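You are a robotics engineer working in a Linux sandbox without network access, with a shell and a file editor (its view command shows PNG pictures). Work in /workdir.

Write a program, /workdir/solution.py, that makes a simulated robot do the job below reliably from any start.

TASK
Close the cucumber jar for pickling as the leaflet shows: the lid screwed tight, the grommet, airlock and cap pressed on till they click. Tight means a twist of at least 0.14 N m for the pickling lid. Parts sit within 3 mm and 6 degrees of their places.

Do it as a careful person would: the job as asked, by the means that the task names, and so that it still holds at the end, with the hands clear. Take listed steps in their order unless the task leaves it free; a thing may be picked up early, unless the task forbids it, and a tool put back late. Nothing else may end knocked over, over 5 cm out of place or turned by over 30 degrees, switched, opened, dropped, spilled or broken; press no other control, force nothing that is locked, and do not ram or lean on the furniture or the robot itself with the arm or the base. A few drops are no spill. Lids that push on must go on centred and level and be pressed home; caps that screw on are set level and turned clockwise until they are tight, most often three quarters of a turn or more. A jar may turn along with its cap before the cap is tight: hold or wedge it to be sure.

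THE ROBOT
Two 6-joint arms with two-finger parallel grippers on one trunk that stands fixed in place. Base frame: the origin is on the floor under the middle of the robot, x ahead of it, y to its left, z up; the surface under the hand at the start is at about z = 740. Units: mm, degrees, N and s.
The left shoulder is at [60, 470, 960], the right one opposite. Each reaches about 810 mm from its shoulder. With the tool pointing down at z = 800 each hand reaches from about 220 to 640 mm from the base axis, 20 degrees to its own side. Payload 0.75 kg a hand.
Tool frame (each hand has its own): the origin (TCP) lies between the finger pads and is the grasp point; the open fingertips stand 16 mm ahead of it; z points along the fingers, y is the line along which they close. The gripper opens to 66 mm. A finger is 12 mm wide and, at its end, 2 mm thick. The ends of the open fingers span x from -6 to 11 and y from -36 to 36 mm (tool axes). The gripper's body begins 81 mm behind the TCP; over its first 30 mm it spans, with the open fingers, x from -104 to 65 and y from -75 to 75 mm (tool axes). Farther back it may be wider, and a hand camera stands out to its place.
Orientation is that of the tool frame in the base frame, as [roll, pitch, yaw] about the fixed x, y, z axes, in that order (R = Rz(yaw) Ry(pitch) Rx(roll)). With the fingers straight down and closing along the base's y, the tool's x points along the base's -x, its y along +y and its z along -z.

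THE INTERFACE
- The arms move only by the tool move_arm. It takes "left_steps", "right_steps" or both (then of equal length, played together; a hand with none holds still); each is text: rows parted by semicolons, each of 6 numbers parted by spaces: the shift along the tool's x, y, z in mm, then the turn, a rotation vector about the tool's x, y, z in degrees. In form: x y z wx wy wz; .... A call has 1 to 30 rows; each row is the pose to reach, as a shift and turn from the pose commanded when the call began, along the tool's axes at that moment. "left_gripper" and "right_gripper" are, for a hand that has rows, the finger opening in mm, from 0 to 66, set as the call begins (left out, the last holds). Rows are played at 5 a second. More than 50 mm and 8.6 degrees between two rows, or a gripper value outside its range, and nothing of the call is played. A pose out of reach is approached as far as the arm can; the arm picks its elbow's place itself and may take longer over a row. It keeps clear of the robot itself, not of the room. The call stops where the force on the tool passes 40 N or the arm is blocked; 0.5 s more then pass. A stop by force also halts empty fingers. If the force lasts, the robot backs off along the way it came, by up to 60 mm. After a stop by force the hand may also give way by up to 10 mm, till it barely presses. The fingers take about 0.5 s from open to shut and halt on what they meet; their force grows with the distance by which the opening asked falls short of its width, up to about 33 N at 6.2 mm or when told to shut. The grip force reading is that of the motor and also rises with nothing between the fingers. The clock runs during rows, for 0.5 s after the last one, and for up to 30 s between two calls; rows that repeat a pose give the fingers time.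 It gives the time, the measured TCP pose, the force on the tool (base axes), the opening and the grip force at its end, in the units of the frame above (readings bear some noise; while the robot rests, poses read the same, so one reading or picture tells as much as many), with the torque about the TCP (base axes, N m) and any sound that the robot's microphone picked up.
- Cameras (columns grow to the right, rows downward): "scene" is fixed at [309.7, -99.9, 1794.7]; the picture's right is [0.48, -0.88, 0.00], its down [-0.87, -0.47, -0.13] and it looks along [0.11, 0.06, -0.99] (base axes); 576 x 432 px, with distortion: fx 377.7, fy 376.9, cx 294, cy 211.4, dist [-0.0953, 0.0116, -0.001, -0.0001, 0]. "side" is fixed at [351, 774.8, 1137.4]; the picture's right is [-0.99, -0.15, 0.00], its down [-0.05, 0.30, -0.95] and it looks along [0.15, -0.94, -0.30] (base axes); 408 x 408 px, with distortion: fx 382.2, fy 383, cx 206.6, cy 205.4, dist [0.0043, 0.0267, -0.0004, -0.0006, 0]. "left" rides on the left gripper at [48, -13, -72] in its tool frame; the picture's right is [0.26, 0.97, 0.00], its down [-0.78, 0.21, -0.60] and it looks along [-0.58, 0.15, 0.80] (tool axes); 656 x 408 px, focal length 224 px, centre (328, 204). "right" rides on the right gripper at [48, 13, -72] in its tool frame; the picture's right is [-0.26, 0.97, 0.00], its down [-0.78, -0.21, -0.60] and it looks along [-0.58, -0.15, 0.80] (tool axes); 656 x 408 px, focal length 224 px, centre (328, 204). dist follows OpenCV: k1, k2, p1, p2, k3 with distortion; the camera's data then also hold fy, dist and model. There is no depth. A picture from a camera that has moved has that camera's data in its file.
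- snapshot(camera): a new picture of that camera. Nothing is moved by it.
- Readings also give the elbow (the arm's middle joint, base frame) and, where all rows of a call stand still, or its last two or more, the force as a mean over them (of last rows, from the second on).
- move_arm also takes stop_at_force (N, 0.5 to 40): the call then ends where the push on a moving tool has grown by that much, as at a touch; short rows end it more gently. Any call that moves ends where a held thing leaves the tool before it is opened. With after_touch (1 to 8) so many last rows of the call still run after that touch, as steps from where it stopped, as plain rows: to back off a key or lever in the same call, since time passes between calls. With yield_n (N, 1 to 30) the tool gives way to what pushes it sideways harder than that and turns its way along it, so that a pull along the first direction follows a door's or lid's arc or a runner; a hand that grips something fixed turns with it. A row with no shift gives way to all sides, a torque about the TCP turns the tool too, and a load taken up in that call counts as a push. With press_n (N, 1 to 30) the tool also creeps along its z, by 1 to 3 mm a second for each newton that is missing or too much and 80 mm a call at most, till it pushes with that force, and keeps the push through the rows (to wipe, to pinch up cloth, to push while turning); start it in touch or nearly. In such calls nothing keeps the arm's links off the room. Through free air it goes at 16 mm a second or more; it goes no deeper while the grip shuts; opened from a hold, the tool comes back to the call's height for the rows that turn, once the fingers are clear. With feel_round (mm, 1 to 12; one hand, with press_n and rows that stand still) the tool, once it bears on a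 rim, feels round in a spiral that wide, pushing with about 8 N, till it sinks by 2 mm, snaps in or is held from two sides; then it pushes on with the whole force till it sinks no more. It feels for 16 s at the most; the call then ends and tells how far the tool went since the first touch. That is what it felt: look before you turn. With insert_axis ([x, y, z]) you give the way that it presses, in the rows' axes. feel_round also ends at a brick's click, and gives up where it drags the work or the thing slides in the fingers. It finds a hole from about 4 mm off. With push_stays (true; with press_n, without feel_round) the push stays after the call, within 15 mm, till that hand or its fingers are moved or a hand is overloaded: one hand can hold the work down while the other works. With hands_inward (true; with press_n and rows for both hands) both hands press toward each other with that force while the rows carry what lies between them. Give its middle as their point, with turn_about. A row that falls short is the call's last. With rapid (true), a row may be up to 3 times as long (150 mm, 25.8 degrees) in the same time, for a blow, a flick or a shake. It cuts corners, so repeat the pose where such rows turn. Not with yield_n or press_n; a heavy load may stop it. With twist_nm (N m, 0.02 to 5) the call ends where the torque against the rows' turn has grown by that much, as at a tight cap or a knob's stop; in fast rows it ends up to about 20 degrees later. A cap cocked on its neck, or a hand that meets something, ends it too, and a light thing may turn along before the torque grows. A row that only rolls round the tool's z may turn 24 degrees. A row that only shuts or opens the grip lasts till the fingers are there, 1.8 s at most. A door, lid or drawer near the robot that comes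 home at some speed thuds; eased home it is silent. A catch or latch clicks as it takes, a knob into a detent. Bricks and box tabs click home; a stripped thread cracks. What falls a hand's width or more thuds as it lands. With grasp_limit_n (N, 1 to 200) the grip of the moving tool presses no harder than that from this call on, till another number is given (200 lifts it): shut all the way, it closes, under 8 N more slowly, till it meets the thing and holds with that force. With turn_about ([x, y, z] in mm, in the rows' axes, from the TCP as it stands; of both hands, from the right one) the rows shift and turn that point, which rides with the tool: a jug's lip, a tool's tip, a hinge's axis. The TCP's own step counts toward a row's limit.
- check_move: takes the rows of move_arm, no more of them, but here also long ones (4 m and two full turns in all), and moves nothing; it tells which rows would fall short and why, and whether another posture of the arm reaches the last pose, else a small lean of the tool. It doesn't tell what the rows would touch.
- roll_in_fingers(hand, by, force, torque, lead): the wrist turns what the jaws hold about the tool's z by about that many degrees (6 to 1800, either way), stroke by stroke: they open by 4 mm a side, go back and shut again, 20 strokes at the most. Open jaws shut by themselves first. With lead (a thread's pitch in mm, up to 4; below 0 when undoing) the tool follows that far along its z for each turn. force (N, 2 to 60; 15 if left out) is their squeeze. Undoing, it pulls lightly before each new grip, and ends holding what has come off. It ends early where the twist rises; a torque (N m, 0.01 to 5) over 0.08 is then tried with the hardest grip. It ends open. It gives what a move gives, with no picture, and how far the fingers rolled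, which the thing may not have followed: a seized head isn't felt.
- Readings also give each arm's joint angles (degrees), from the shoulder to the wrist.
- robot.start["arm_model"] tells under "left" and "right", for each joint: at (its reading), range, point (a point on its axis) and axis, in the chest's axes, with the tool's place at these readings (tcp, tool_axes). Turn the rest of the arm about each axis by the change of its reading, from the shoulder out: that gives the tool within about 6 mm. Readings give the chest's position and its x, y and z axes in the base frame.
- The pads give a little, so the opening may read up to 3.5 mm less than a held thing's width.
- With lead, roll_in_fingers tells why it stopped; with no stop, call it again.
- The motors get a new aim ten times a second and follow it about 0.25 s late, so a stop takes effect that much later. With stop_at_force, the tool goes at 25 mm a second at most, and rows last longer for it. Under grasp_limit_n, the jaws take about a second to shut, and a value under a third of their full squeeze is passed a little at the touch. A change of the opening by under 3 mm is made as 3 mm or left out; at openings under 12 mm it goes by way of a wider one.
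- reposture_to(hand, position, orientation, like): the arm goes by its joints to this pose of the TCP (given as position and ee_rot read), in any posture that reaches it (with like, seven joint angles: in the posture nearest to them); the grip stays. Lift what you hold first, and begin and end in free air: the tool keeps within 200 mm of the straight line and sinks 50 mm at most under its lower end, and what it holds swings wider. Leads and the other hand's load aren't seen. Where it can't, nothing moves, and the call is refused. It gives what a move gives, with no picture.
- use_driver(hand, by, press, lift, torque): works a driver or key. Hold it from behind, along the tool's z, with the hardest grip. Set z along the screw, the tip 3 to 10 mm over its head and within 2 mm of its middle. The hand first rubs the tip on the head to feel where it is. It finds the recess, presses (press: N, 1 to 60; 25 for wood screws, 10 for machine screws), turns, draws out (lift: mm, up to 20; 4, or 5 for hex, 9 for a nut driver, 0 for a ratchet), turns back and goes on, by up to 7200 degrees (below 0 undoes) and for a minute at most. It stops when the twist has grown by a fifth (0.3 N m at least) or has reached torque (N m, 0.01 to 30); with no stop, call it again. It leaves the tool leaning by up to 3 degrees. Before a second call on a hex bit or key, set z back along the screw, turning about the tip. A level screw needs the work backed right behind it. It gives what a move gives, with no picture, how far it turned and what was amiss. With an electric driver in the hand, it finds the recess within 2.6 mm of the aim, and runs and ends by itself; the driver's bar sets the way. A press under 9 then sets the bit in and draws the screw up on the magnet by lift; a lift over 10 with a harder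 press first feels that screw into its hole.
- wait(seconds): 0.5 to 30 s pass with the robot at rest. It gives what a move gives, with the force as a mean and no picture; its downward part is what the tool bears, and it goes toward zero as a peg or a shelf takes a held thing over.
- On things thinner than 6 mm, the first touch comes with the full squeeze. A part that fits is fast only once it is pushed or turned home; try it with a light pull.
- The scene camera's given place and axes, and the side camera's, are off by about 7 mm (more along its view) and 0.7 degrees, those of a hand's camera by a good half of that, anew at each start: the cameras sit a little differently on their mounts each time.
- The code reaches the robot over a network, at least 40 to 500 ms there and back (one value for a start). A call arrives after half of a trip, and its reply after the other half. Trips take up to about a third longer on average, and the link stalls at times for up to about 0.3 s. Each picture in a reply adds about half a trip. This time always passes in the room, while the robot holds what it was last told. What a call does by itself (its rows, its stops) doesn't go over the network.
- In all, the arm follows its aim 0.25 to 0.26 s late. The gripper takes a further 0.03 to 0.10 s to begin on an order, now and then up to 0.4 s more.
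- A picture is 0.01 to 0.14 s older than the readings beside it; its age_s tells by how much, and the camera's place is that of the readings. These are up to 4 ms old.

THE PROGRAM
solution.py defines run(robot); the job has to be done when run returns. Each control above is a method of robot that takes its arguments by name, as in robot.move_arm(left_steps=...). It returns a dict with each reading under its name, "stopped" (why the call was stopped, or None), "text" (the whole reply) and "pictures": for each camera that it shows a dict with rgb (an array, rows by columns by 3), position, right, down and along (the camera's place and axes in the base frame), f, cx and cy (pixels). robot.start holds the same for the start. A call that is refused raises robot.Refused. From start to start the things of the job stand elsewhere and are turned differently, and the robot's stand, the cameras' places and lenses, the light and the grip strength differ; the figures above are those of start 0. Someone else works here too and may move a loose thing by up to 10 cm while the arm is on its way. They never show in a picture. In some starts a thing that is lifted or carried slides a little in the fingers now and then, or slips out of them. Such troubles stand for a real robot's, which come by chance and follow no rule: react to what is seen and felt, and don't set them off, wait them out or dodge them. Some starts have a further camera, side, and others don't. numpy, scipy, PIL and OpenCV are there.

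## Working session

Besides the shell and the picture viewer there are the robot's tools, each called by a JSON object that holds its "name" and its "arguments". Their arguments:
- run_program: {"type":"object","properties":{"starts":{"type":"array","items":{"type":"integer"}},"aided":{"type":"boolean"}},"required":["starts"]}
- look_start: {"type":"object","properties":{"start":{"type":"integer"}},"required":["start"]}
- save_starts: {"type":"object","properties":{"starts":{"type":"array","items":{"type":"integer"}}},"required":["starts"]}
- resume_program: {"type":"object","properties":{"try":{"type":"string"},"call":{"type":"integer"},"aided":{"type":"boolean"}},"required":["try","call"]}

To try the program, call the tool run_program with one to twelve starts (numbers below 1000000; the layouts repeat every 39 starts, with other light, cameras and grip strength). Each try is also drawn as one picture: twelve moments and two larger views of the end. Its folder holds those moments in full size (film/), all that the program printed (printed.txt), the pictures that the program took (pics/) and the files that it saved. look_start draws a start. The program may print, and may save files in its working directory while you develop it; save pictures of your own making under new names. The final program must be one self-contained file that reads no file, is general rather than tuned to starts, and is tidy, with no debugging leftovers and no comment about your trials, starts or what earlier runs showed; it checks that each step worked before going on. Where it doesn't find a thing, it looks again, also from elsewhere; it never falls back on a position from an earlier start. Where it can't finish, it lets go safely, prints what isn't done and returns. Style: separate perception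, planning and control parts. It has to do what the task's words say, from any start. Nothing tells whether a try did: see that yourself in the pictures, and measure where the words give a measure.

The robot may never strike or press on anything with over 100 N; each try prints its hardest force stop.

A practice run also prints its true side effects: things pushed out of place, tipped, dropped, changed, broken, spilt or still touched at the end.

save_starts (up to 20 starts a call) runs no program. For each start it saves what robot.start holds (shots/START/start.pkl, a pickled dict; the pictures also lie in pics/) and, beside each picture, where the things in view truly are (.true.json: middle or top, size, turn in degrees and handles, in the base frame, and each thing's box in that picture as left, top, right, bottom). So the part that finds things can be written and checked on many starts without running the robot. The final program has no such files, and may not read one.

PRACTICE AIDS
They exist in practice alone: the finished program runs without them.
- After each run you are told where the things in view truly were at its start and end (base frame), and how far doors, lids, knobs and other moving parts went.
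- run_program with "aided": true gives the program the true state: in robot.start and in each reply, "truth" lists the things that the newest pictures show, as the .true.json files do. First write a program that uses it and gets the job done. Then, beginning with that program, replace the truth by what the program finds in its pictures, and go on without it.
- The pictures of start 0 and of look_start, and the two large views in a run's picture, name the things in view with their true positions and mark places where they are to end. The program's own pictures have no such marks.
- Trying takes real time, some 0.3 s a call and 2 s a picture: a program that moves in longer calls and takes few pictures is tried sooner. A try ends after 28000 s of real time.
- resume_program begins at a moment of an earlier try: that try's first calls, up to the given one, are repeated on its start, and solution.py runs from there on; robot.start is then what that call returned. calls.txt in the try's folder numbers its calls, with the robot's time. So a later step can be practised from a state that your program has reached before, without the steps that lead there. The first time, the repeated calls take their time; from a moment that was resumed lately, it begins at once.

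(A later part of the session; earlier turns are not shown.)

```bash
cd /workdir && cat dev/src/50_job.py
```

```text
# =============================================================================================
# The job
# =============================================================================================

@dataclass(frozen=True)
class Seat:
    """Heights of a part's underside over the table: as it enters, lies loose and is fastened."""
    entry: float
    rest: float
    home: float
    clicks: int = 0            # how many fits have snapped in once this part is in place
    cocked: float = 5.0        # the greatest lean at which it can still be fastened
    drop: float = 0.0          # how far it falls after it is let go

    @property
    def gate(self):
        return self.entry - self.rest - self.drop

    @property
    def rise(self):
        return self.gate + 22

    def holds(self, thing, fastened):
        """Whether a part's height and lean are right, before or after it is fastened."""
        lean = angle_between(thing.axis, UP)
        highest = self.home + 5 if fastened else self.rest + 4 + lean / 10
        return (self.home - 4 < thing.foot[2] - TABLE_Z < highest
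                and lean < (5 if fastened else self.cocked))


SEATS = {PRESS: Seat(165, 122, 122), WEIGHT: Seat(165, 125.5, 125.5), LID: Seat(165, 159, 151.5),
         GROMMET: Seat(186.5, 180.5, 179, 1, 38), AIRLOCK: Seat(196, 177, 176, 2),
         FLOAT: Seat(268, 210, 210, 2, 10, 38), CAP: Seat(268, 261, 260, 3)}
# Shifts of the aim for each try at an opening that a part has missed.
AIMS = np.array([[0, 0, 0], [0, 0, 0], [1.5, 0, 0], [-1.5, 0, 0], [0, 1.5, 0], [0, -1.5, 0]])
PUSHES = (9, 12, 15, 18, 21, 24, 27, 30, 33, 36, 40)
THREAD_PITCH = 6.0
TIGHT = 0.14
SNUG = 0.16                    # a twist as read, beyond what a lid that runs free shows
TWIST_MARGINS = (1, 0.3), (2, 0.15), (3, 0.1)      # readings in a row, and their least excess
ATTEMPTS = 8


def tight(twists):
    """Whether the last twists read leave TIGHT or more when the joints' friction is taken off."""
    return any(min(twists[-count:]) > TIGHT + spare for count, spare in TWIST_MARGINS)


class Job(Skills):
    """The leaflet's steps, each one checked and, if need be, done again."""

    def goal(self, shape):
        """The pose in which a part is to be let go."""
        things = self.world.things
        centre = things[LID if LID in self.world.stack else JAR].foot
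        if shape is WEIGHT:
            stray = (things[PRESS].foot - centre) * LEVEL
            centre = centre + unit(stray) * max(level_length(stray) - 1, 0)
        return Thing(shape, centre * LEVEL + (TABLE_Z + SEATS[shape].rest + SEATS[shape].drop) * UP)

    def on_table(self, shape):
        return shape in self.world.things and self.world.things[shape].foot[2] < TABLE_Z + 100

    def fetch(self, shape):
        """Gets a part into a hand that can put it in its place, by way of the table if need be."""
        rise = SEATS[shape].rise
        if self.hold and self.planner.headed(self.hold, self.goal(shape), rise).cost > 30:
            self.put_aside()
        for _ in range(5):
            if self.hold:
                return
            if shape not in self.world.things:
                self.find(shape)
            goal = self.goal(shape)
            stance, rest = self.planner.first_leg(self.world.things[shape], goal, rise)
            self.pick(stance)
            if rest is not goal:
                self.set_down(rest)
        raise Trouble(f"the {shape.name} does not get to the jar")

    def aimed(self, shape):
        """The stance for the part in hand at its goal."""
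        stance = self.planner.headed(self.hold, self.goal(shape), SEATS[shape].rise)
        if not np.isfinite(stance.cost):
            raise Trouble(f"the {shape.name} is held in a way that does not reach the jar")
        return stance

    def approach(self, shape):
        """Carries the part in hand to a little over its opening, looking at the jar on the way."""
        rise, stance = SEATS[shape].rise, self.aimed(shape)
        over = self.planner.joints(stance, self.goal(shape), rise)
        view = self.look(self.world.things[self.world.anchor], stance.side, over)
        self.watch_load(view)
        if not self.track(view):
            self.find_jar()
        stance = self.aimed(shape)
        self.go(stance.side, self.planner.joints(stance, self.goal(shape), rise))
        return stance

    def lower(self, stance, goal):
        """Lowers the part in hand toward its goal; tells whether it got there."""
        shape, foot = goal.shape, stance.held.foot
        lowest = {GROMMET: 2.0, FLOAT: 1.5}.get(shape, -5.0)
        bears = self.feel_down(stance, goal, foot, lowest, SEATS[shape].gate)
        if bears:
            self.body.relax(stance.side)
        if shape is GROMMET:
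            return True        # once it is let go, it finds the hole by itself
        self.watch_load(self.view(stance.side))
        height = self.offset(replace(stance, held=self.load), goal, self.load.foot)[2]
        if shape is FLOAT:
            return height < SEATS[shape].gate - 7
        if height < -3.5 and not bears:
            raise Trouble(f"nothing bears the {shape.name} where the jar was")
        return height < 3.5

    def insert(self, shape):
        """Puts the part in hand in its place and lets it go."""
        seat, stance = SEATS[shape], self.approach(shape)
        for aim in AIMS:
            self.slide(stance, self.goal(shape), seat.gate + 6)
            view = self.view(stance.side)
            self.watch_load(view, closely=shape in (GROMMET, AIRLOCK, FLOAT))
            seen = [self.track(view, 1.5, each) for each in (AIRLOCK, LID)
                    if each in self.world.stack]
            if False in seen and not any(seen):
                raise Trouble(f"the jar does not show under the {shape.name}")
            stance, goal = replace(stance, held=self.load), self.goal(shape).moved(aim)
            if self.lower(stance, goal):
                break
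        else:
            raise Trouble(f"the {shape.name} does not go in")
        if shape is AIRLOCK:
            self.shove(shape, stance.held.foot, [push for push in PUSHES if push <= 30])
        self.leave(stance, goal)

    def leave(self, stance, goal):
        """Lets go of a part at its goal; one that has play there is centred first."""
        seat, foot = SEATS[goal.shape], stance.held.foot
        if goal.shape in (PRESS, WEIGHT, FLOAT):
            self.centre(stance, goal, foot, self.offset(stance, goal, foot)[2] + 1)
        thing = goal.moved(self.offset(stance, goal, foot) * LEVEL)
        self.world.stack.append(goal.shape)
        self.let_go(stance, thing, seat.rise + 10)
        self.world.put(thing.moved(-seat.drop * UP))

    def stray(self, shape):
        """Looks at a part in the jar from above; tells how far it is off the jar's middle."""
        world = self.world
        view = self.look(world.things[JAR], opening=WIDE_OPEN, slants=STEEP)
        for each in (shape, JAR):
            fit = world.fit(view, world.things[each], spread_of(2, 0.7))
            if fit and fit.good:
                world.put(fit.thing)
            elif each is shape:
                raise Trouble(f"the {shape.name} does not show in the jar")
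        return level_length(world.things[shape].foot - world.things[JAR].foot)

    def reach_for(self, shape):
        """Brings the open fingers to a part that is in its place; gives their stance."""
        thing, rise = self.world.things[shape], SEATS[shape].rise
        stances = [stance.charged(3 * (stance.side != self.working))
                   for stance in self.planner.stances(thing, rise)]
        stance = stances[np.argmin(costs_of(stances))]
        if not np.isfinite(stance.cost):
            raise Trouble(f"neither hand gets to the {shape.name}")
        over = self.planner.joints(stance, thing, rise)
        if stance.side != self.working:
            self.track(self.look(self.world.things[self.world.anchor], stance.side, over))
        thing = self.world.things[shape]
        self.go(stance.side, self.planner.joints(stance, thing, rise), stance.grip.opening)
        self.slide(stance, thing, 7)
        return stance

    def centre_in_jar(self, shape):
        """Takes the press or the weight again and shifts it until it is in the jar's middle."""
        for allowed in (1.4, 1.8, 2.2):
            if self.stray(shape) < allowed:
                return
            stance, thing = self.reach_for(shape), self.world.things[shape]
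            self.grasp(stance, thing)
            self.world.stack.remove(shape)
            goal = Thing(shape, self.world.things[JAR].foot * LEVEL + thing.foot[2] * UP)
            self.leave(self.hold, goal)
        if self.stray(shape) > 3:
            raise Trouble(f"the {shape.name} stays off the jar's middle")

    def swing(self, stance, lid, creep, angles, push, **options):
        """Turns the lid clockwise through these angles while pushing on it.

        The hand creeps by so much for each degree. Tells the angle reached and if it stopped.
        """
        tcp, axes = replace(stance, heading=stance.heading - angles).tool(lid)
        path = self.rig.joints(stance.side, tcp + np.outer(angles, creep), axes)
        stopped = self.body.bear(stance.side, path, push, stance.pinch, **options)
        return rotvec_of(stance.tool(lid)[1] @ self.tool()[1].T)[2], stopped

    def stroke(self, stance, span, creep, twists):
        """Grips the lid and turns it: briskly while it runs free, then in short, firm steps.

        Tells the angle, and adds the twist after each of these steps to twists.
        """
        lid, angle, snug = self.world.things[LID], 0.0, twists[-1] > SNUG
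        self.slide(stance, lid, 5)
        self.close_on(stance, lid)
        if not snug:
            arc = max(span - 12, 25)
            angles = np.linspace(0, arc, int(arc / 7.5) + 2)[1:]
            angle, stopped = self.swing(stance, lid, creep, angles, 6, twist_nm=TIGHT)
            snug = stopped or self.arm.torque[2] > SNUG
        for _ in range(4):
            if snug and angle < span - 6 and not tight(twists):
                angle, _ = self.swing(stance, lid, creep, angle + np.linspace(3, 11, 4), 14)
                twists.append(self.arm.torque[2])
                snug = twists[-1] > SNUG
        self.body.relax(stance.side)
        self.body.grip(stance.side, stance.grip.opening)
        return angle

    def screw(self):
        """Screws the lid tight, stroke by stroke; the push on it keeps the jar from turning.

        Where the strokes drag the jar along, the next ones lean the other way.
        """
        world, twists, origin = self.world, [0.0], None
        stance, span = self.planner.stroke(world.things[LID], self.working)
        side, descent = stance.side, -THREAD_PITCH / 360 * UP
        self.go(side, self.planner.joints(stance, world.things[LID], 22), stance.grip.opening)
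        for _ in range(int(900 / span) + 3):
            if not any(self.track(self.view(side)) for _ in range(2)):
                raise Trouble("the lid is not where it was")
            origin = origin or world.things[LID]
            drift = (world.things[LID].foot - origin.foot) * LEVEL
            creep = descent - unit(drift) * np.clip(level_length(drift) - 1, 0, 4) / span
            angle = self.stroke(stance, span, creep, twists)
            lid = world.things[LID].moved(angle * descent)
            world.put(lid)
            turned = replace(stance, heading=stance.heading - angle)
            if tight(twists):
                self.slide(turned, lid, 25)
                if lid.foot[2] > TABLE_Z + SEATS[LID].home + 3.5:
                    raise Trouble("the lid jams before it is down")
                print(f"lid: tight, with a twist of {twists[-1]:.2f} N m read at the wrist")
                return
            headings = np.linspace(turned.heading, stance.heading, int(span / 10) + 1)
            back = self.planner.joints(replace(stance, heading=headings), lid, 20)
            self.body.travel({side: [self.planner.joints(turned, lid, 8), *back]})
        raise Trouble("the lid does not get tight")

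    def clicked(self, shape):
        """Whether all fits up to this part were heard to snap in, and none to pop out since."""
        return self.body.clicks >= SEATS[shape].clicks

    def shove(self, shape, point, pushes):
        """Pushes straight down, harder each time, until the part is heard to snap in."""
        q = self.arm.q
        for push in pushes:
            if self.clicked(shape) or self.body.bear(self.working, [q] * 3, push, point):
                break
        self.body.relax(self.working)

    def press_home(self, shape):
        """Presses on a part with the fingertips until it clicks."""
        stance = self.planner.pressing(self.world.things[shape], self.working)
        over = self.planner.joints(stance, self.world.things[shape], 25)
        if stance.side != self.working:
            self.track(self.look(self.world.things[LID], stance.side, over))
        thing = self.world.things[shape]
        self.go(stance.side, self.planner.joints(stance, thing, 25), stance.grip.opening)
        self.slide(stance, thing, 11)
        if not self.feel_down(stance, thing, stance.pinch, -7.0, 1.0):
            raise Trouble(f"the fingertips do not meet the {shape.name}")
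        self.shove(shape, stance.pinch, PUSHES)
        self.slide(stance, thing, 35)
        if not self.clicked(shape):
            raise Trouble(f"the {shape.name} did not click")

    def inspect(self, shape, fastened):
        """Looks whether a part sits on the jar's axis, at about its height and upright enough."""
        world, seat = self.world, SEATS[shape]
        view = self.look(world.things[shape], opening=50, slants=STEEP if shape is FLOAT else HIGH)
        if shape is not LID:
            self.track(view, 2)
        guess = Thing(shape, world.things[LID].foot * LEVEL + world.things[shape].foot[2] * UP)
        play = {LID: 3.0, FLOAT: 2.0}.get(shape, 0.7)
        fit = world.fit(view, guess, spread_of(play, 2, 0 if shape is FLOAT else 2))
        if shape is GROMMET and not (fastened or fit and fit.support > 0.8):
            fit = world.fit(view, guess.moved(2 * UP), spread_of(2, 2, 14))
        if shape is FLOAT and not (fit and fit.good):
            fit = world.fit(view.through_mouth(world.things[AIRLOCK]), guess, spread_of(play, 2))
        if not (fit and fit.good):
            raise Trouble(f"the {shape.name} does not show in its place")
        if not seat.holds(fit.thing, fastened):
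            raise Trouble(f"the {shape.name} sits askew")
        if shape is LID:
            world.move_stack(Thing(LID, fit.thing.foot))
        else:
            world.put(guess)

    def fasten(self, shape):
        """Does what the leaflet asks once a part is in its place, and checks the outcome."""
        if shape in (PRESS, WEIGHT):
            self.centre_in_jar(shape)
            return
        self.inspect(shape, fastened=False)
        if shape is LID:
            self.screw()
        elif not self.clicked(shape):
            self.press_home(AIRLOCK if shape is FLOAT else shape)
        else:
            return
        self.inspect(shape, fastened=True)

    def find_on_jar(self, shape):
        """Looks for a part in and on the jar, from above and aslant; tells whether it is there."""
        world, seat = self.world, SEATS[shape]
        guesses = [Thing(shape, self.goal(shape).foot * LEVEL + (TABLE_Z + height) * UP)
                   for height in sorted({seat.home, seat.rest, seat.entry})]
        world.put(guesses[-1])
        views = [self.look_down(guesses[0]), self.look(guesses[0], slants=ASLANT)]
        world.remove(shape)
        self.track(views[0])
        spreads = [spread_of(1.5, 2, 1.5), spread_of(6, 2, 7), spread_of(2, 2, seat.cocked / 2.5)]
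        thing = agreed_pose(views, product(guesses, spreads))
        if thing:
            world.put(thing)
            if seat.holds(thing, fastened=False):
                world.stack.append(shape)
        return bool(thing)

    def recover(self, shape):
        """Backs off after trouble and finds out where the jar and the part are now.

        A part in hand is set down to be taken anew, unless a moved jar accounts for the trouble.
        """
        self.back_off()
        with suppress(Trouble):
            self.feel()
        stood = self.world.things[JAR].foot
        if not self.on_table(shape):
            self.find_jar()
        if self.hold and level_length(self.world.things[JAR].foot - stood) < 5:
            with suppress(Trouble):
                self.put_aside()
        if self.hold:
            return
        if shape in self.world.stack:
            self.world.stack.remove(shape)
        if self.on_table(shape) or not self.find_on_jar(shape):
            self.find(shape)

    def place(self, shape):
        """One step of the leaflet, taken up again from how things are after any trouble."""
        self.planner.shunned = []
        for attempt in range(ATTEMPTS):
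            try:
                if attempt:
                    self.recover(shape)
                if shape not in self.world.stack:
                    self.fetch(shape)
                    self.insert(shape)
                self.fasten(shape)
                return
            except Trouble as trouble:
                print(f"{shape.name}: {trouble}")
                if self.working:
                    self.planner.shunned.append((self.working, self.arm.q))
        raise Trouble(f"the {shape.name} is not in place after {ATTEMPTS} attempts")

    def take_stock(self):
        """Finds the jar and the parts, looking again for any that the first look has missed."""
        self.survey()
        with suppress(Trouble):
            self.find_jar()
        if JAR not in self.world.things:
            raise Trouble("there is no jar in sight")
        for shape in PARTS:
            with suppress(Trouble):
                if shape not in self.world.things:
                    self.find(shape)

    def withdraw(self):
        """Sets down whatever is held and takes the hands clear."""
        mishaps = Trouble, self.body.robot.Refused
        with suppress(*mishaps):
            self.back_off()
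        with suppress(*mishaps):
            if self.hold:
                self.put_aside()
        with suppress(*mishaps):
            self.park()
        if self.hold:
            print(f"The {self.hold.held.shape.name} is still held: it could not be set down.")


def run(robot):
    job, undone = Job(robot), list(PARTS)
    try:
        job.take_stock()
        while undone:
            job.place(undone[0])
            print(f"{undone.pop(0).name}: in place")
    except (Trouble, robot.Refused) as trouble:
        print(f"Stopped: {trouble}. Not done: {', '.join(shape.name for shape in undone)}.")
    finally:
        job.withdraw()
```

```bash
cd /workdir && cat dev/src/45_skills.py
```

```text
# Poses of the left hand for looking round: TCP, heading, tilt and sideways lean.
SURVEY = (((260, 200, 1060), 0, -5, 0), ((430, 190, 1050), 25, -12, -14),
          ((440, 300, 1040), 10, -6, 14), ((380, 400, 1050), 85, 12, 10),
          ((290, 300, 1070), 55, -15, -14))
PARKED = ((300, 540, 1110), 10, 0, 0)
MID_TABLE = np.array([380.0, 0.0, 0.0])


def posture(side, tcp, heading, tilt, lean, lift=0.0):
    s = SIDES[side]
    axes = hand_axes(s * heading, tilt) @ about(0, s * lean)
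    return arm_joints(side, np.array(tcp) * [1.0, -s, 1.0] + lift * UP, axes)


class Skills:
    """Looking, carrying and feeling, with one arm at a time while the other one is parked."""

    def __init__(self, robot):
        self.body, self.world = Body(robot), World()
        self.planner, self.rig = Planner(self.world), self.world.rig
        self.views = {}            # the newest view of each camera
        self.working = None        # the arm that is not parked
        self.hold = None           # the stance in which a part is held

    # ---- Moving

    @property
    def arm(self):
        return self.body.arms[self.working]

    def load_of(self, side):
        """The part in a hand, in its tool frame."""
        return self.hold.held if self.hold and self.hold.side == side else None

    @property
    def load(self):
        return self.load_of(self.working)

    def tool(self):
        return self.rig.tool(self.working, self.arm.q)

    def feel(self):
        """Checks after a move that the load is still held and that the arm has met nothing."""
        if self.hold and self.body.arms[self.hold.side].opening < SHUT:
            side = self.hold.side
            lost = self.hold.held.carried(*self.rig.tool(side, self.body.arms[side].q))
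            self.hold = None
            if not self.world.over_jar(lost):
                self.world.put(table_poses(lost.shape, lost.shape.leans, lost.middle)[0])
            raise Trouble(f"the {lost.shape.name} has slipped out of the fingers")
        if self.body.leaning:
            raise Trouble("the arm has touched something")

    def go(self, side, q, opening=None):
        """Moves an arm on a clear way to these joint angles; an empty hand takes this opening."""
        if side != self.working:
            self.park()
        self.working = side
        opening = None if self.load else opening
        width = max(opening or 0, self.arm.opening)
        path = self.planner.route(side, self.arm.q, q, width, self.load)
        if not path:
            self.back_off()
            path = self.planner.route(side, self.arm.q, q, width, self.load)
        if not path:
            raise Trouble("there is no clear way for the arm")
        self.body.travel({side: path}, opening)
        self.feel()

    def park(self):
        if self.working:
            self.go(self.working, posture(self.working, *PARKED))
        self.working = None

    def slide(self, stance, thing, end):
        """Moves the tool straight up or down to a height over its stance on a thing."""
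        start = self.offset(stance, thing, stance.pinch)[2]
        rises = np.linspace(start, end, int(abs(end - start) / 20) + 2)[1:]
        self.body.travel({stance.side: self.planner.joints(stance, thing, rises)})
        self.feel()

    def back_off(self):
        """Takes the working hand up and away from whatever it is at, empty fingers opened."""
        if not self.working:
            return
        self.body.relax(self.working)
        if not self.load and self.arm.squeeze > 1.5:
            self.body.grip(self.working, min(self.arm.opening + 12, WIDE_OPEN))
        tcp, axes = self.tool()
        for way in (UP, -axes[:, 2]):
            path = self.rig.joints(self.working, tcp + np.outer([20, 40, 60], way), axes)
            if np.isfinite(awkwardness(path)).all() and np.abs(path - self.arm.q).max() < 40:
                self.body.travel({self.working: path})
                return

    def offset(self, stance, thing, point):
        """How far a point of the tool is from where the stance on the thing has it."""
        return -self.body.miss(stance.side, self.planner.joints(stance, thing), point)

    def step(self, stance, thing, point, height, **options):
        """One short move of a point of the tool toward a height over its place."""
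        self.body.nudge(stance.side, self.planner.joints(stance, thing, height), point, **options)
        self.feel()
        return self.offset(stance, thing, point)

    def centre(self, stance, thing, point, height):
        for _ in range(8):
            if level_length(self.offset(stance, thing, point)) < 0.7:
                return
            self.step(stance, thing, point, height)

    def feel_down(self, stance, thing, point, lowest, gate=-np.inf):
        """Lowers a point of the tool toward its place; tells whether it came to bear on something.

        The gate is the height of a narrow opening: there it is centred anew and goes in gently.
        """
        offset, free, patience = self.offset(stance, thing, point), self.arm.force[2], 6
        for _ in range(40):
            height = offset[2]
            if height < lowest:
                break
            gap = height - gate
            if -1 < gap < 6 and level_length(offset) > 1 and patience:
                stride, patience = min(0.4, gap - 2), patience - 1
            else:
                stride = np.clip((min(gap, height) if gap > -4 else height) - 4.5, 3.5, 12)
            offset = self.step(stance, thing, point, max(height - stride, lowest - 1.5))
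            stuck = height - offset[2] < 0.5 * stride
            if self.body.slipping or self.arm.force[2] > max(free, 1) + (2.5 if stuck else 6):
                return True
            if not stuck or stride < 1:
                free = max(free, self.arm.force[2])
        return False

    # ---- Looking

    def view(self, camera):
        self.views[camera] = self.rig.aim(self.body.picture(camera))
        return self.views[camera]

    def survey(self):
        """Looks round with both hands, calibrates the arms and finds what is on the table."""
        world, views = self.world, []
        for lift in (0.0, 50.0):
            for pose in SURVEY + (PARKED,):
                self.body.travel({side: [posture(side, *pose, lift)] for side in SIDES})
                views += map(self.body.picture, ["scene"] if pose is PARKED else SIDES)
            world.hands = [side for side in SIDES if not dazzled(taken_by(side, views))]
            views = [view for view in views if view.camera in world.hands + ["scene"]]
            if world.calibrate(views):
                break
        else:
            raise Trouble("too few parts are in sight to calibrate the cameras")
        self.views = {view.camera: view for view in views}
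        for shape in (JAR,) + PARTS:
            if shape not in world.things:
                if thing := world.search(table_poses(shape, shape.leans[:1]), views):
                    world.put(thing)
        found = find_leaflet(self.views["scene"], world.others()), find_block(views, world.others())
        world.obstacles = list(filter(None, found))

    def look_round(self, views):
        """Yields these views, and then more and more of them from all over the table."""
        if views:
            yield views
        sides = [side for side in self.world.hands if not self.load_of(side)]
        for side, pose in product(sorted(sides, key=lambda side: side != self.working), SURVEY):
            options = np.array([posture(side, *pose, lift) for lift in (0.0, 40.0, 80.0)])
            options = options[np.isfinite(awkwardness(options))]
            options = options[self.planner.clearance(side, options, WIDE_OPEN) > 25]
            if len(options):
                self.go(side, options[0], WIDE_OPEN)
                views = views + [self.view(side)]
                if len(views) > 1:
                    yield views
        self.park()
        yield [self.view("scene")] + views

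    def sweep(self, poses, first_views):
        """Yields where a part in one of these poses seems to be, no place more than twice."""
        offered = []
        for views in self.look_round(first_views):
            if thing := self.world.search(poses, views, offered):
                offered.append(thing.middle)
                yield thing

    def look(self, thing, side=None, q=None, opening=None, slants=HIGH):
        """A view of a thing from a hand near these joint angles, or near where it is."""
        side, q = side or self.working, self.arm.q if q is None else q
        load = self.load_of(side)
        width = self.body.arms[side].opening if load or not opening else opening
        q = self.planner.outlook(self.views[side], q, thing, width, load, slants)
        self.go(side, q, opening)
        return self.view(side)

    def look_down(self, thing):
        """A view of a thing from straight above, from an empty hand if one gets there."""
        top = max(other.hull()[..., 2].max() for other in [thing, *self.world.others()]
                  if level_length(other.middle - thing.middle) < 60)
        options = []
        for side, inward in product(self.world.hands, (0.0, 0.2, 0.4, 0.7)):
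            load = self.load_of(side)
            height = top + 70 + (load.shape.height / 2 if load else 0)
            point = (1 - inward) * thing.middle * LEVEL + inward * MID_TABLE + height * UP
            cost, q = self.planner.over(side, point, load)
            cost += 3 * (side != self.working) + 15 * bool(load) + 60 * inward
            options.append((cost, side, q))
        cost, side, q = min(options, key=lambda option: option[0])
        if not np.isfinite(cost):
            raise Trouble(f"neither hand gets over the {thing.shape.name}")
        return self.look(thing, side, q, WIDE_OPEN, STEEP)

    def measure(self, shape, view):
        """Finds a part on the table anew in a close view, which also refines the calibration."""
        world, known = self.world, self.world.things[shape]
        fits = world.fit_either_way([view], known, spread_of(4, 1, 0, 4 * known.lying), 0.15)
        if not (fits and (fit := fits[0]).good):
            return False
        if np.linalg.norm(fit.thing.foot - known.foot) > 3:
            world.put(fit.thing)
        world.sight(view, list(world.marks), 1.5)
        world.adjust([view])
        known = world.things[shape] if shape in world.marks else fit.thing
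        fit = world.fit(view, known, spread_of(2, 0.5, 0, 2 * known.lying))
        if fit and fit.good:
            world.things[shape] = fit.thing
        return True

    def track(self, view, doubt=3.0, shape=None):
        """Finds the jar anew in a view, by its anchor or this part.

        Tells whether that was seen, or gives None where too much of it is hidden to tell.
        """
        known = self.world.things[shape or self.world.anchor]
        fit = self.world.fit(view, known, spread_of(doubt, 0.7), self.load)
        if not (fit and fit.good):
            return False if fit and fit.visible > 0.4 else None
        hazy = known.shape is JAR and self.load
        if not hazy or level_length(fit.thing.foot - known.foot) > 4:
            self.world.move_stack(fit.thing)
        return True

    def find_jar(self):
        """Looks at the jar from above, after searching the table for it if it has been moved."""
        world = self.world
        if JAR in world.things and self.track(self.look_down(world.things[world.anchor]), 4):
            return
        shape = LID if LID in world.stack else JAR
        height = world.things[LID].foot[2] if shape is LID else TABLE_Z
        for thing in self.sweep([Thing(shape, height * UP)], []):
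            world.move_stack(thing)
            if self.track(self.look_down(world.things[world.anchor]), 5):
                return
        raise Trouble("the jar is nowhere to be seen")

    def find(self, shape):
        """Finds a part on the table however it lies, looking first where it last was.

        A poor likeness counts only if the whole table shows no better one.
        """
        world, fits = self.world, []
        views = [self.look_down(world.things[shape])] if shape in world.things else []
        for thing in self.sweep(table_poses(shape, shape.leans), views):
            world.put(thing)
            close = [self.look_down(thing), self.look(thing, slants=OBLIQUE)]
            if fit := world.identify(thing, close):
                fits.append(fit)
                if fit.support > 0.7:
                    break
        if not fits:
            world.remove(shape)
            raise Trouble(f"the {shape.name} is nowhere to be seen")
        world.put(max(fits, key=lambda fit: fit.support).thing)

    def watch_load(self, view, closely=False):
        """Looks at the part in hand and takes note if it has slid between the fingers.

        Only a close watch heeds small shifts, and a part that the grip has put out of shape.
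        """
        tcp, axes = self.tool()
        expected = self.load.carried(tcp, axes)
        squashed = max(2 * self.hold.grip.radius - self.arm.opening - 1, 0)
        if expected.shape is GROMMET and not closely:
            return

        def fitted(doubt):
            pinch = tcp + axes @ self.hold.pinch
            return fit_outline(view, expected, spread_in_grip(expected, pinch, axes[:, 1], doubt))

        still = fitted(0.4)
        moved = still if still.support > 0.88 else max(fitted(2.0), fitted(6.0), key=Fit.merit)
        slid = (np.linalg.norm(moved.thing.foot - expected.foot) > 2 + squashed
                or angle_between(moved.thing.axis, expected.axis) > 3 + squashed)
        if slid and moved.good and moved.support > max(0.72, still.support + 0.1):
            self.hold = replace(self.hold, held=moved.thing.seen_from(tcp, axes))
        elif closely and still.support > 0.7:
            self.hold = replace(self.hold, held=still.thing.seen_from(tcp, axes))
        elif still.support < 0.45 and still.visible > 0.3 and expected.shape is not GROMMET:
            raise Trouble(f"the {expected.shape.name} is no longer in the fingers as it was taken")

    # ---- Handling

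    def close_on(self, stance, thing):
        grip = stance.grip
        for _ in range(5):
            offset = self.step(stance, thing, stance.pinch, 0.0, height_weight=1.5)
            if np.linalg.norm(offset) < 1.5 or self.arm.force[2] > 10:
                break
        if np.linalg.norm(offset) > 5:
            raise Trouble(f"the fingers do not get round the {thing.shape.name}")
        self.body.grip(stance.side, 0, 4 if grip.force > 8 else 9, grasp_limit_n=grip.force)
        give = 11 if thing.shape is GROMMET else 7
        if not -give < self.arm.opening - 2 * grip.radius < 2.5:
            raise Trouble(f"the fingers did not close on the {thing.shape.name}")

    def grasp(self, stance, thing):
        """Shuts the fingers on a part, which then counts as held and centred between them."""
        self.close_on(stance, thing)
        held, height = thing.seen_from(*self.tool()), stance.grip.height
        axis = unit(held.axis * [1, 0, 1])
        held = Thing(thing.shape, held.at(height) * [1, 0, 1] - height * axis, axis)
        self.hold = replace(stance, held=held)
        self.world.remove(thing.shape)

    def pick(self, stance):
        """Takes a part from where it lies and lifts it."""
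        shape, side, world = stance.held.shape, stance.side, self.world
        known = world.things[shape]
        hover = self.planner.joints(stance, known, HOVER)
        view = self.look(known, side, hover, stance.grip.opening)
        seen, thing = self.measure(shape, view), world.things[shape]
        if (not seen or level_length(thing.middle - known.middle) > 20
                or angle_between(thing.axis, known.axis) > 20):
            raise Trouble(f"the {shape.name} is not where it was")
        hover = self.planner.joints(stance, thing, HOVER)
        if not np.abs(hover - self.arm.q).max() < 2:
            self.go(side, hover)
        self.slide(stance, thing, 7)
        fit = world.fit(self.view(side), thing, spread_of(1.5, 0.7, 0, 1.5 * thing.lying))
        if not (fit and fit.good):
            raise Trouble(f"the {shape.name} is not between the fingers")
        self.grasp(stance, fit.thing)
        self.slide(stance, fit.thing, HOVER)
        self.watch_load(self.view(side))

    def let_go(self, stance, thing, rise):
        """Opens the fingers from a part that rests in this pose, and takes the hand up."""
        self.hold = None
        self.body.grip(stance.side, stance.grip.opening)
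        if self.arm.opening < stance.grip.opening - 4:
            self.body.grip(stance.side, stance.grip.opening, 4)
        if self.arm.opening < stance.grip.opening - 4:     # wedged in an opening
            self.body.grip(stance.side, max(self.arm.opening - 4, 0))
        self.world.put(thing)
        self.slide(stance, thing, rise)

    def set_down(self, rest, doubt=0.0):
        """Leaves the part in hand on the table; doubt is how much lower it may hang than known."""
        rise = max(HOVER, doubt + 25)
        stance = self.planner.headed(self.hold, rest, rise)
        if not np.isfinite(stance.cost):
            raise Trouble(f"the {rest.shape.name} cannot be set down there")
        self.go(stance.side, self.planner.joints(stance, rest, rise))
        self.slide(stance, rest, doubt + 6)
        self.feel_down(stance, rest, stance.pinch, -5.0)
        self.body.relax(stance.side)
        self.let_go(stance, rest.moved(self.offset(stance, rest, stance.pinch) * LEVEL), rise)

    def put_aside(self):
        """Sets the part in hand down wherever that is easiest, however it hangs in the fingers."""
        shape = self.hold.held.shape
        doubt = 0.8 * shape.height
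        rests = self.planner.rests(shape, lying=True)
        if not rests:
            raise Trouble(f"there is no room to set the {shape.name} down")
        costs = [self.planner.headed(self.hold, rest, doubt + 25).cost + 50 * rest.lying
                 for rest in rests]
        self.set_down(rests[np.argmin(costs)], doubt)
```

```bash
cd /workdir && cat dev/src/15_parts.py dev/src/25_world.py dev/pics.py dev/x211.py; cat /tmp/t2.py
```

```text
TABLE_Z = 740.0


@dataclass(frozen=True)
class Shape:
    """A round part: its section as (radius, height) corners, and the range of its colour.

    The colour is given against the table's wood, as lowest and highest values of
    log(red / green), log(blue / green) and log(green). Rings are further circles that show
    as edges; of a clear part only they and the flanks do. Haze is how broad its contour looks.
    Leans are the angles from upright at which it can rest on the table, the usual one first.
    """
    name: str
    profile: tuple
    colour: tuple
    rings: tuple = ()
    clear: bool = False
    haze: float = 0.0
    leans: tuple = (0,)

    @property
    def radius(self):
        return max(r for r, _ in self.profile)

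    @property
    def height(self):
        return max(z for _, z in self.profile)


WOOD_COLOUR = ((-0.15, -0.2, -1.0), (0.15, 0.24, 0.5))
WHITE_COLOUR = ((-0.42, 0.26, 0.25), (-0.2, 0.55, 1.2))
JAR = Shape("jar", ((0, 0), (47, 0), (47, 125), (41.5, 148), (41.5, 165), (38, 165),
                    (38, 121), (0, 121)),
            ((-0.55, -0.25, -0.9), (-0.22, 0.24, 0.25)),
            rings=((38, 165), (41.5, 165), (43.5, 126.5)), clear=True)
PRESS = Shape("press", ((0, 0), (36, 0), (36, 3), (6.7, 3), (6.7, 36), (5, 38.5), (0, 38.5)),
              ((-1.4, -0.45, -1.0), (-0.58, 0.22, 0.7)), leans=(0, 131))
WEIGHT = Shape("weight", ((7.3, 0), (34, 0), (34, 13.3), (14.7, 13.3), (14.7, 33.7), (7.3, 33.7)),
               ((-0.9, 0.35, -0.8), (-0.45, 0.7, 0.9)), leans=(0, 133))
LID = Shape("lid", ((8.1, 0), (46.4, 0), (46.4, 17.2), (20.5, 17.2), (20.5, 35.5), (8.1, 35.5)),
            ((-0.42, 0.26, 0.1), (-0.2, 0.55, 1.2)), leans=(0, 180))
GROMMET = Shape("grommet", ((5.2, 0), (7.6, 0), (7.6, 8.2), (12.8, 8.2), (12.8, 16.5), (6.5, 16.5),
                            (5.2, 15.1)),
                ((-0.45, 0.2, -2.6), (-0.05, 0.65, -0.6)), leans=(0, 57, 90, 180))
AIRLOCK = Shape("airlock", ((0, 0), (3.2, 0), (4.2, 2), (4.2, 17.5), (16.5, 30.5), (16.5, 92.3),
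                            (14.5, 92.3), (14.5, 31.5), (0, 31.5)),
                ((-0.42, 0.22, -0.4), (-0.15, 0.52, 0.42)),
                rings=((16.8, 59.6), (16.8, 60.9)), haze=1.0, leans=(90, 180))
FLOAT = Shape("float", ((0, 0), (11.5, 0), (11.5, 39.4), (9.5, 41.6), (0, 41.6)),
              ((-0.4, -1.8, -0.7), (0.1, -0.32, 1.0)), leans=(0, 90, 180))
CAP = Shape("cap", ((0, 10), (17.7, 10), (17.7, 0), (20, 0), (20, 10.5), (18.8, 12), (0, 12)),
            ((0.22, 0.1, -1.3), (1.3, 0.6, 0.6)), leans=(0, 90, 180))
BLOCK = Shape("block", ((0, 0), (45, 0), (45, 28), (0, 28)),     # a cylinder round its corners
              ((-0.27, -0.03, 0.3), (-0.08, 0.2, 0.9)))
PARTS = (PRESS, WEIGHT, LID, GROMMET, AIRLOCK, FLOAT, CAP)


@dataclass(frozen=True)
class Thing:
    """A part in a pose: the middle of its underside and the direction of its axis."""
    shape: Shape
    foot: np.ndarray
    axis: np.ndarray = field(default_factory=UP.copy)

    def at(self, height):
        return self.foot + height * self.axis

    @property
    def middle(self):
        return self.at(self.shape.height / 2)

    @property
    def lying(self):
        return abs(self.axis[2]) < 0.95

    @property
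    def frame(self):
        """Axes round its own one that change little when it is turned a little on the table."""
        if self.lying:
            return about(2, bearing(self.axis)) @ about(1, angle_between(self.axis, UP))
        return frame_along(self.axis)

    def moved(self, shift):
        return replace(self, foot=self.foot + shift)

    def carried(self, place, axes):
        """This thing, given in a frame with that place and those axes, in the outer frame."""
        return Thing(self.shape, place + axes @ self.foot, axes @ self.axis)

    def seen_from(self, place, axes):
        return self.carried(-place @ axes, axes.T)

    def points(self, radius, height, angle):
        local = np.stack(np.broadcast_arrays(radius * np.cos(angle), radius * np.sin(angle),
                                             height), axis=-1)
        return self.foot + local @ frame_along(self.axis).T

    def hull(self, count=12):
        """Points round each corner of the section."""
        radius, height = np.array(self.shape.profile, float).T[:, :, None]
        return self.points(radius, height, np.linspace(0, 2 * np.pi, count, endpoint=False))


def resting(shape, xy=(0.0, 0.0), axis=UP):
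    """The part on the table, its middle over xy."""
    thing = Thing(shape, -axis * shape.height / 2, axis)
    return thing.moved(np.r_[xy[0], xy[1], TABLE_Z - thing.hull(72)[..., 2].min()])


def table_poses(shape, leans, xy=(0.0, 0.0), count=24):
    """The part on the table at each of these leans, in so many headings."""
    return [resting(shape, xy, about(2, heading) @ about(1, lean)[:, 2]) for lean in leans
            for heading in np.arange(count if lean % 180 else 1) * 360 / count]
LEAFLET_HEIGHT, LEAFLET_DEPTH, LEAFLET_LEAN = 268.0, 200.0, np.radians(28.0)


@dataclass(frozen=True)
class Obstacle:
    """A thing with flat faces: a point, the faces' outward normals and their distances from it."""
    origin: np.ndarray
    normals: tuple
    offsets: tuple

    def distance(self, points):
        return np.max((points - self.origin) @ np.transpose(self.normals) - self.offsets, axis=-1)


def level_grid(xs, ys, z):
    return np.stack(np.meshgrid(xs, ys, [z]), axis=-1)[:, :, 0]


def largest_patch(grid, mask):
    """The points of a grid in the largest patch of its mask, specks and cracks ignored."""
    mask = cv2.morphologyEx(mask.astype(np.uint8), cv2.MORPH_OPEN, np.ones((3, 3)))
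    mask = cv2.morphologyEx(mask, cv2.MORPH_CLOSE, np.ones((5, 5)))
    count, labels = cv2.connectedComponents(mask)
    return max((grid[labels == label] for label in range(1, count)), key=len, default=[])


def find_leaflet(view, things):
    """The leaflet, which stands like a tent, from the straight line of its foot; or None."""
    grid = level_grid(np.arange(380.0, 900, 4), np.arange(-520.0, 520, 4), TABLE_Z)
    white = sample(view.likeness(WHITE_COLOUR) * view.free_of(things), view.project(grid))
    cells = largest_patch(grid, white > 0.3)
    if len(cells) < 400:
        return None

    def front(away):
        return cells[cells @ away < np.percentile(cells @ away, 0.3) + 20]

    away = max(about(2, np.arange(-40.0, 41))[:, :, 0], key=lambda way: len(front(way)))
    across = np.cross(UP, away)
    low, high = np.percentile(front(away) @ across, [0, 100])
    foot = away * np.min(front(away) @ away) + across * (low + high) / 2 + TABLE_Z * UP
    face, half = UP * np.sin(LEAFLET_LEAN) - away * np.cos(LEAFLET_LEAN), max((high - low) / 2, 210)
    return Obstacle(foot, (face, away, across, -across, UP),
                    (0, LEAFLET_DEPTH, half, half, LEAFLET_HEIGHT))


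def find_block(views, things):
    """The wooden block, from the rectangle of its top; or None."""
    block, score = search_table(views, [resting(BLOCK)], things)
    if score < 0.3:
        return None
    span = np.arange(-80.0, 80, 1.5)
    grid = block.foot + level_grid(span, span, BLOCK.height)
    seen = np.array([sample(view.free_of(things), view.project(grid)) for view in views])
    alike = np.array([sample(view.likeness(BLOCK.colour), view.project(grid)) for view in views])
    share = np.sum(seen * alike, axis=0) / (seen.sum(axis=0) + 0.1)
    cells = largest_patch(grid, share >= 0.6 * np.percentile(share, 90))
    middle, sides, angle = cv2.minAreaRect(cells[:, :2].astype(np.float32))
    x, y, _ = about(2, angle).T
    return Obstacle(np.r_[middle, TABLE_Z], (x, -x, y, -y, UP),
                    (*np.repeat(sides, 2) / 2 + 1, BLOCK.height))


class World:
    """Where the things are: those on the table, and the stack of parts in and on the jar."""

    GUIDES = (PRESS, WEIGHT, LID, FLOAT, CAP)

    def __init__(self):
        self.rig = Rig()
        self.things, self.marks, self.stack, self.obstacles = {}, {}, [JAR], []
        self.hands = list(SIDES)   # those whose cameras can be worked by

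    def others(self, *shapes):
        return [thing for shape, thing in self.things.items() if shape not in shapes]

    def put(self, thing):
        """Records a new pose; earlier sightings of the part no longer tell where it is."""
        self.things[thing.shape] = thing
        self.marks.pop(thing.shape, None)

    def remove(self, shape):
        self.things.pop(shape, None)
        self.marks.pop(shape, None)

    @property
    def anchor(self):
        """The part of the stack that shows best where the jar stands."""
        return next(shape for shape in (LID, WEIGHT, PRESS, JAR) if shape in self.stack)

    def move_stack(self, anchor):
        """Records a new pose of the anchor; the rest of the stack follows it over the table."""
        shift = (anchor.foot - self.things.get(anchor.shape, anchor).foot) * LEVEL
        for shape in self.stack:
            self.put(anchor if shape is anchor.shape else self.things[shape].moved(shift))

    def calibrate(self, views):
        """Learns the rig's errors from the fingers and from the parts of the plainest colours.

        Tells whether enough of these parts were in sight.
        """
        rig = self.rig
        rig.forget()
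        self.things, self.marks = {}, {}
        for camera in self.hands + ["scene"]:
            rig.wood[camera] = wood_tone(taken_by(camera, views))
        for side in self.hands:
            rig.learn_mount(taken_by(side, views))
        for view in views:
            rig.aim(view)
        for shape in self.GUIDES:
            found = [(view, *search_table([view], [resting(shape)])) for view in views]
            found = [each for each in found if each[2] > 0.45]
            if len(found) < 2:
                continue
            middles = np.array([thing.middle for _, thing, _ in found])
            votes = np.exp(-(np.linalg.norm(middles - middles[:, None], axis=2) / 80)**2)
            votes = max(votes * [score**2 for _, _, score in found], key=np.sum)
            self.things[shape] = resting(shape, votes @ middles / votes.sum())
            self.marks[shape] = rig.add_landmark(self.things[shape].middle)
            for (view, thing, _), vote in zip(found, votes):
                if vote > 0.05:
                    rig.add_sighting(view, self.marks[shape], thing)
        if len(self.marks) < 3:
            return False
        self.adjust(views, (20, 8, 3))
        for doubt in (4.0, 1.5):
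            rig.sightings = []
            for view in views:
                self.sight(view, self.marks, doubt)
            self.adjust(views)
        return True

    def adjust(self, views, scales=(2.5,)):
        self.rig.adjust(scales)
        for shape, mark in self.marks.items():
            thing = self.things[shape]
            self.things[shape] = thing.moved(self.rig.landmarks[mark] - thing.middle)
        for view in views:
            self.rig.aim(view)

    def over_jar(self, thing):
        return JAR in self.things and level_length(thing.middle - self.things[JAR].foot) < 45

    def cover(self, view, thing, held=None):
        """The things that may hide part of this one in a view."""
        def nearer(other):
            if self.over_jar(thing) and self.over_jar(other):
                return order.index(other.shape) > order.index(thing.shape)
            return (np.linalg.norm((other.middle - view.place)[:2])
                    < np.linalg.norm((thing.middle - view.place)[:2]))

        order = (JAR,) + PARTS
        cover = [other for other in self.others(thing.shape) if nearer(other)]
        return cover + ([held.carried(*self.rig.tool(view.camera, view.q))] if held else [])

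    def fit(self, view, thing, spread, held=None):
        """The part's outline fitted in a view, or None if it is out of sight there."""
        cover = self.cover(view, thing, held)
        points, _, contour = outline(thing, view.place, 5)
        if np.mean(sample(view.free_of(cover), view.project(points[contour])[None])) < 0.25:
            return None
        return fit_outline(view, thing, spread, cover)

    def fit_either_way(self, views, thing, spread, trust=0.0):
        """Fits in the views that show the part; a lying one is also tried end for end."""
        guesses = [(thing, trust)]
        if abs(thing.axis[2]) < 0.05:
            middle = 2 * skin(thing).mean(axis=0) - thing.middle
            guesses.append((resting(thing.shape, middle, -thing.axis), 0.0))
        options = []
        for guess, merit in guesses:
            fits = {view: fit for view in views if (fit := self.fit(view, guess, spread))}
            merit += sum(fit.support**2 for fit in fits.values())
            if thing.shape is AIRLOCK:
                merit += sum(stem_contrast(view, fit.thing) for view, fit in fits.items())
            options.append((merit, list(fits.values())))
        return max(options, key=lambda option: option[0])[1]

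    def sight(self, view, shapes, doubt):
        """Adds what a view shows of the landmarks to the calibration."""
        for shape in shapes:
            fit = self.fit(view, self.things[shape], spread_of(doubt, doubt))
            if fit and fit.good:
                self.rig.add_sighting(view, self.marks[shape], fit.thing, fit.information)

    def identify(self, thing, views):
        """The best fit of all the ways that a part may rest at this place, or None.

        With two views, it may also be found propped up on something else.
        """
        def fitted(pose):
            fits = [self.fit(view, pose, spread_of(4, 1.2, 0, 6 * pose.lying)) for view in views]
            return list(filter(None, fits))

        def evidence(fits):
            return sum(map(Fit.evidence, fits))

        shape = thing.shape
        fits = max(map(fitted, table_poses(shape, shape.leans, thing.middle)), key=evidence)
        if len(views) == 2 and not (fits and min(fit.support for fit in fits) > 0.75):
            guesses = [pose.moved(rise * UP) for rise in (5, 20)
                       for pose in table_poses(shape, {25, *shape.leans}, thing.middle, 6)]
            propped = agreed_pose(views, product(guesses, [spread_of(5, 5, 10)]))
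            if propped and evidence(rivals := fitted(propped)) > 1.2 * evidence(fits):
                fits = rivals
        fit = max(fits, key=Fit.evidence, default=None)
        return fit if fit and fit.good else None

    def search(self, poses, views, doubted=()):
        """Looks all over the table for a part in one of these poses; gives it roughly, or None."""
        shape = poses[0].shape
        taken = self.others(shape, *(self.stack if shape in self.stack else ()))
        thing, score = search_table(views, poses, taken, doubted)
        if score < 0.3:
            return None
        fits = self.fit_either_way(views, thing, spread_of(4, 0.5, 0, 8 * thing.lying))
        found = [fit.thing for fit in fits if fit.good]
        if not found:
            fit = self.identify(thing, views)
            return fit.thing if fit else thing if score > 0.5 else None
        axis = unit(np.median([each.axis for each in found], axis=0))
        middle = np.r_[np.median([each.middle for each in found], axis=0)[:2], thing.middle[2]]
        return Thing(shape, middle - axis * shape.height / 2, axis)
"""Offline views from the pictures of any run (also clean ones)."""
import sys,glob,json,numpy as np
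sys.path.insert(0,'/workdir/dev')
from PIL import Image
import sol
from sol import *
def view_of(f,opening=65.9):
    j=json.load(open(f[:-4]+'.json')); j['rgb']=np.array(Image.open(f).convert('RGB')); cam=f[:-4].split('_')[-1]
    v=View(cam,j); v.n=int(f.split('/')[-1][:3])
    if cam in SIDES:
        p,a=hand_camera(cam); axes=v.given_axes@a.T
        v.q=arm_joints(cam,v.given_place-axes@p,axes); v.opening=opening
    return v
def load(run):
    fs={int(f.split('/')[-1][:3]):f for f in sorted(glob.glob(f'/workdir/runs/{run}/pics/*.png')) if '/000_' not in f}
    views=[view_of(fs[n]) for n in sorted(fs)[:11]]
    w=World(); assert w.calibrate(views)
    return w,views,(lambda n,o=65.9:w.rig.aim(view_of(fs[n],o))),fs
def run(robot):
    import glob,json
    from PIL import Image
    def view_of(f):
        j=json.load(open(f[:-4]+'.json')); j['rgb']=np.array(Image.open(f).convert('RGB')); cam=f[:-4].split('_')[-1]; v=View(cam,j)
        if cam in SIDES:
            p,a=hand_camera(cam); axes=v.given_axes@a.T; v.q=arm_joints(cam,v.given_place-axes@p,axes); v.opening=65.9
        return v
    r=begin(robot); job=Job(r); w=job.world
    fs=[f for f in sorted(glob.glob('/workdir/runs/054_start211/pics/*.png')) if '/000_' not in f]
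    views=[view_of(f) for f in fs[:11]]; w.calibrate(views); job.views={v.camera:v for v in views}; DBG['on']=1
    for s in (JAR,AIRLOCK,GROMMET): w.put(w.search(table_poses(s,s.leans[:1]),views))
    w.obstacles=list(filter(None,(find_leaflet(job.views['scene'],w.others()),find_block(views,w.others()))))
    for s in (PRESS,WEIGHT,LID,GROMMET):
        w.put(Thing(s,w.things[JAR].foot*LEVEL+(TABLE_Z+SEATS[s].home)*UP)); w.stack.append(s)
    job.working='right'; job.body.clicks=1
    try:
        job.recover(AIRLOCK)
        for s in (AIRLOCK,FLOAT,CAP): job.place(s); print(s.name,'done')
        job.withdraw()
    except Exception: log('CRASH',_tb.format_exc()); raise
import sys; sys.path.insert(0,'/workdir/dev')
from pics import *
np.set_printoptions(precision=1,suppress=True)
run=sys.argv[1]
fs=[f for f in sorted(glob.glob(f'/workdir/runs/{run}/pics/*.png')) if '/000_' not in f]
snaps=[l.split() for l in open(f'/workdir/runs/{run}/calls.txt') if 'snapshot' in l]
print(len(fs),len(snaps))
for f,s in zip(fs,snaps):
    j=json.load(open(f[:-4]+'.json')); v=view_of(f)
    if v.q is None: continue
    tcp=arm_chain(v.camera,v.q)[2]
    if int(sys.argv[2])<=float(s[1])<=int(sys.argv[3]): print(f.split('/')[-1],'call',s[0],'t',s[1],'tcp',tcp.round(),'q',v.q.round())
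```

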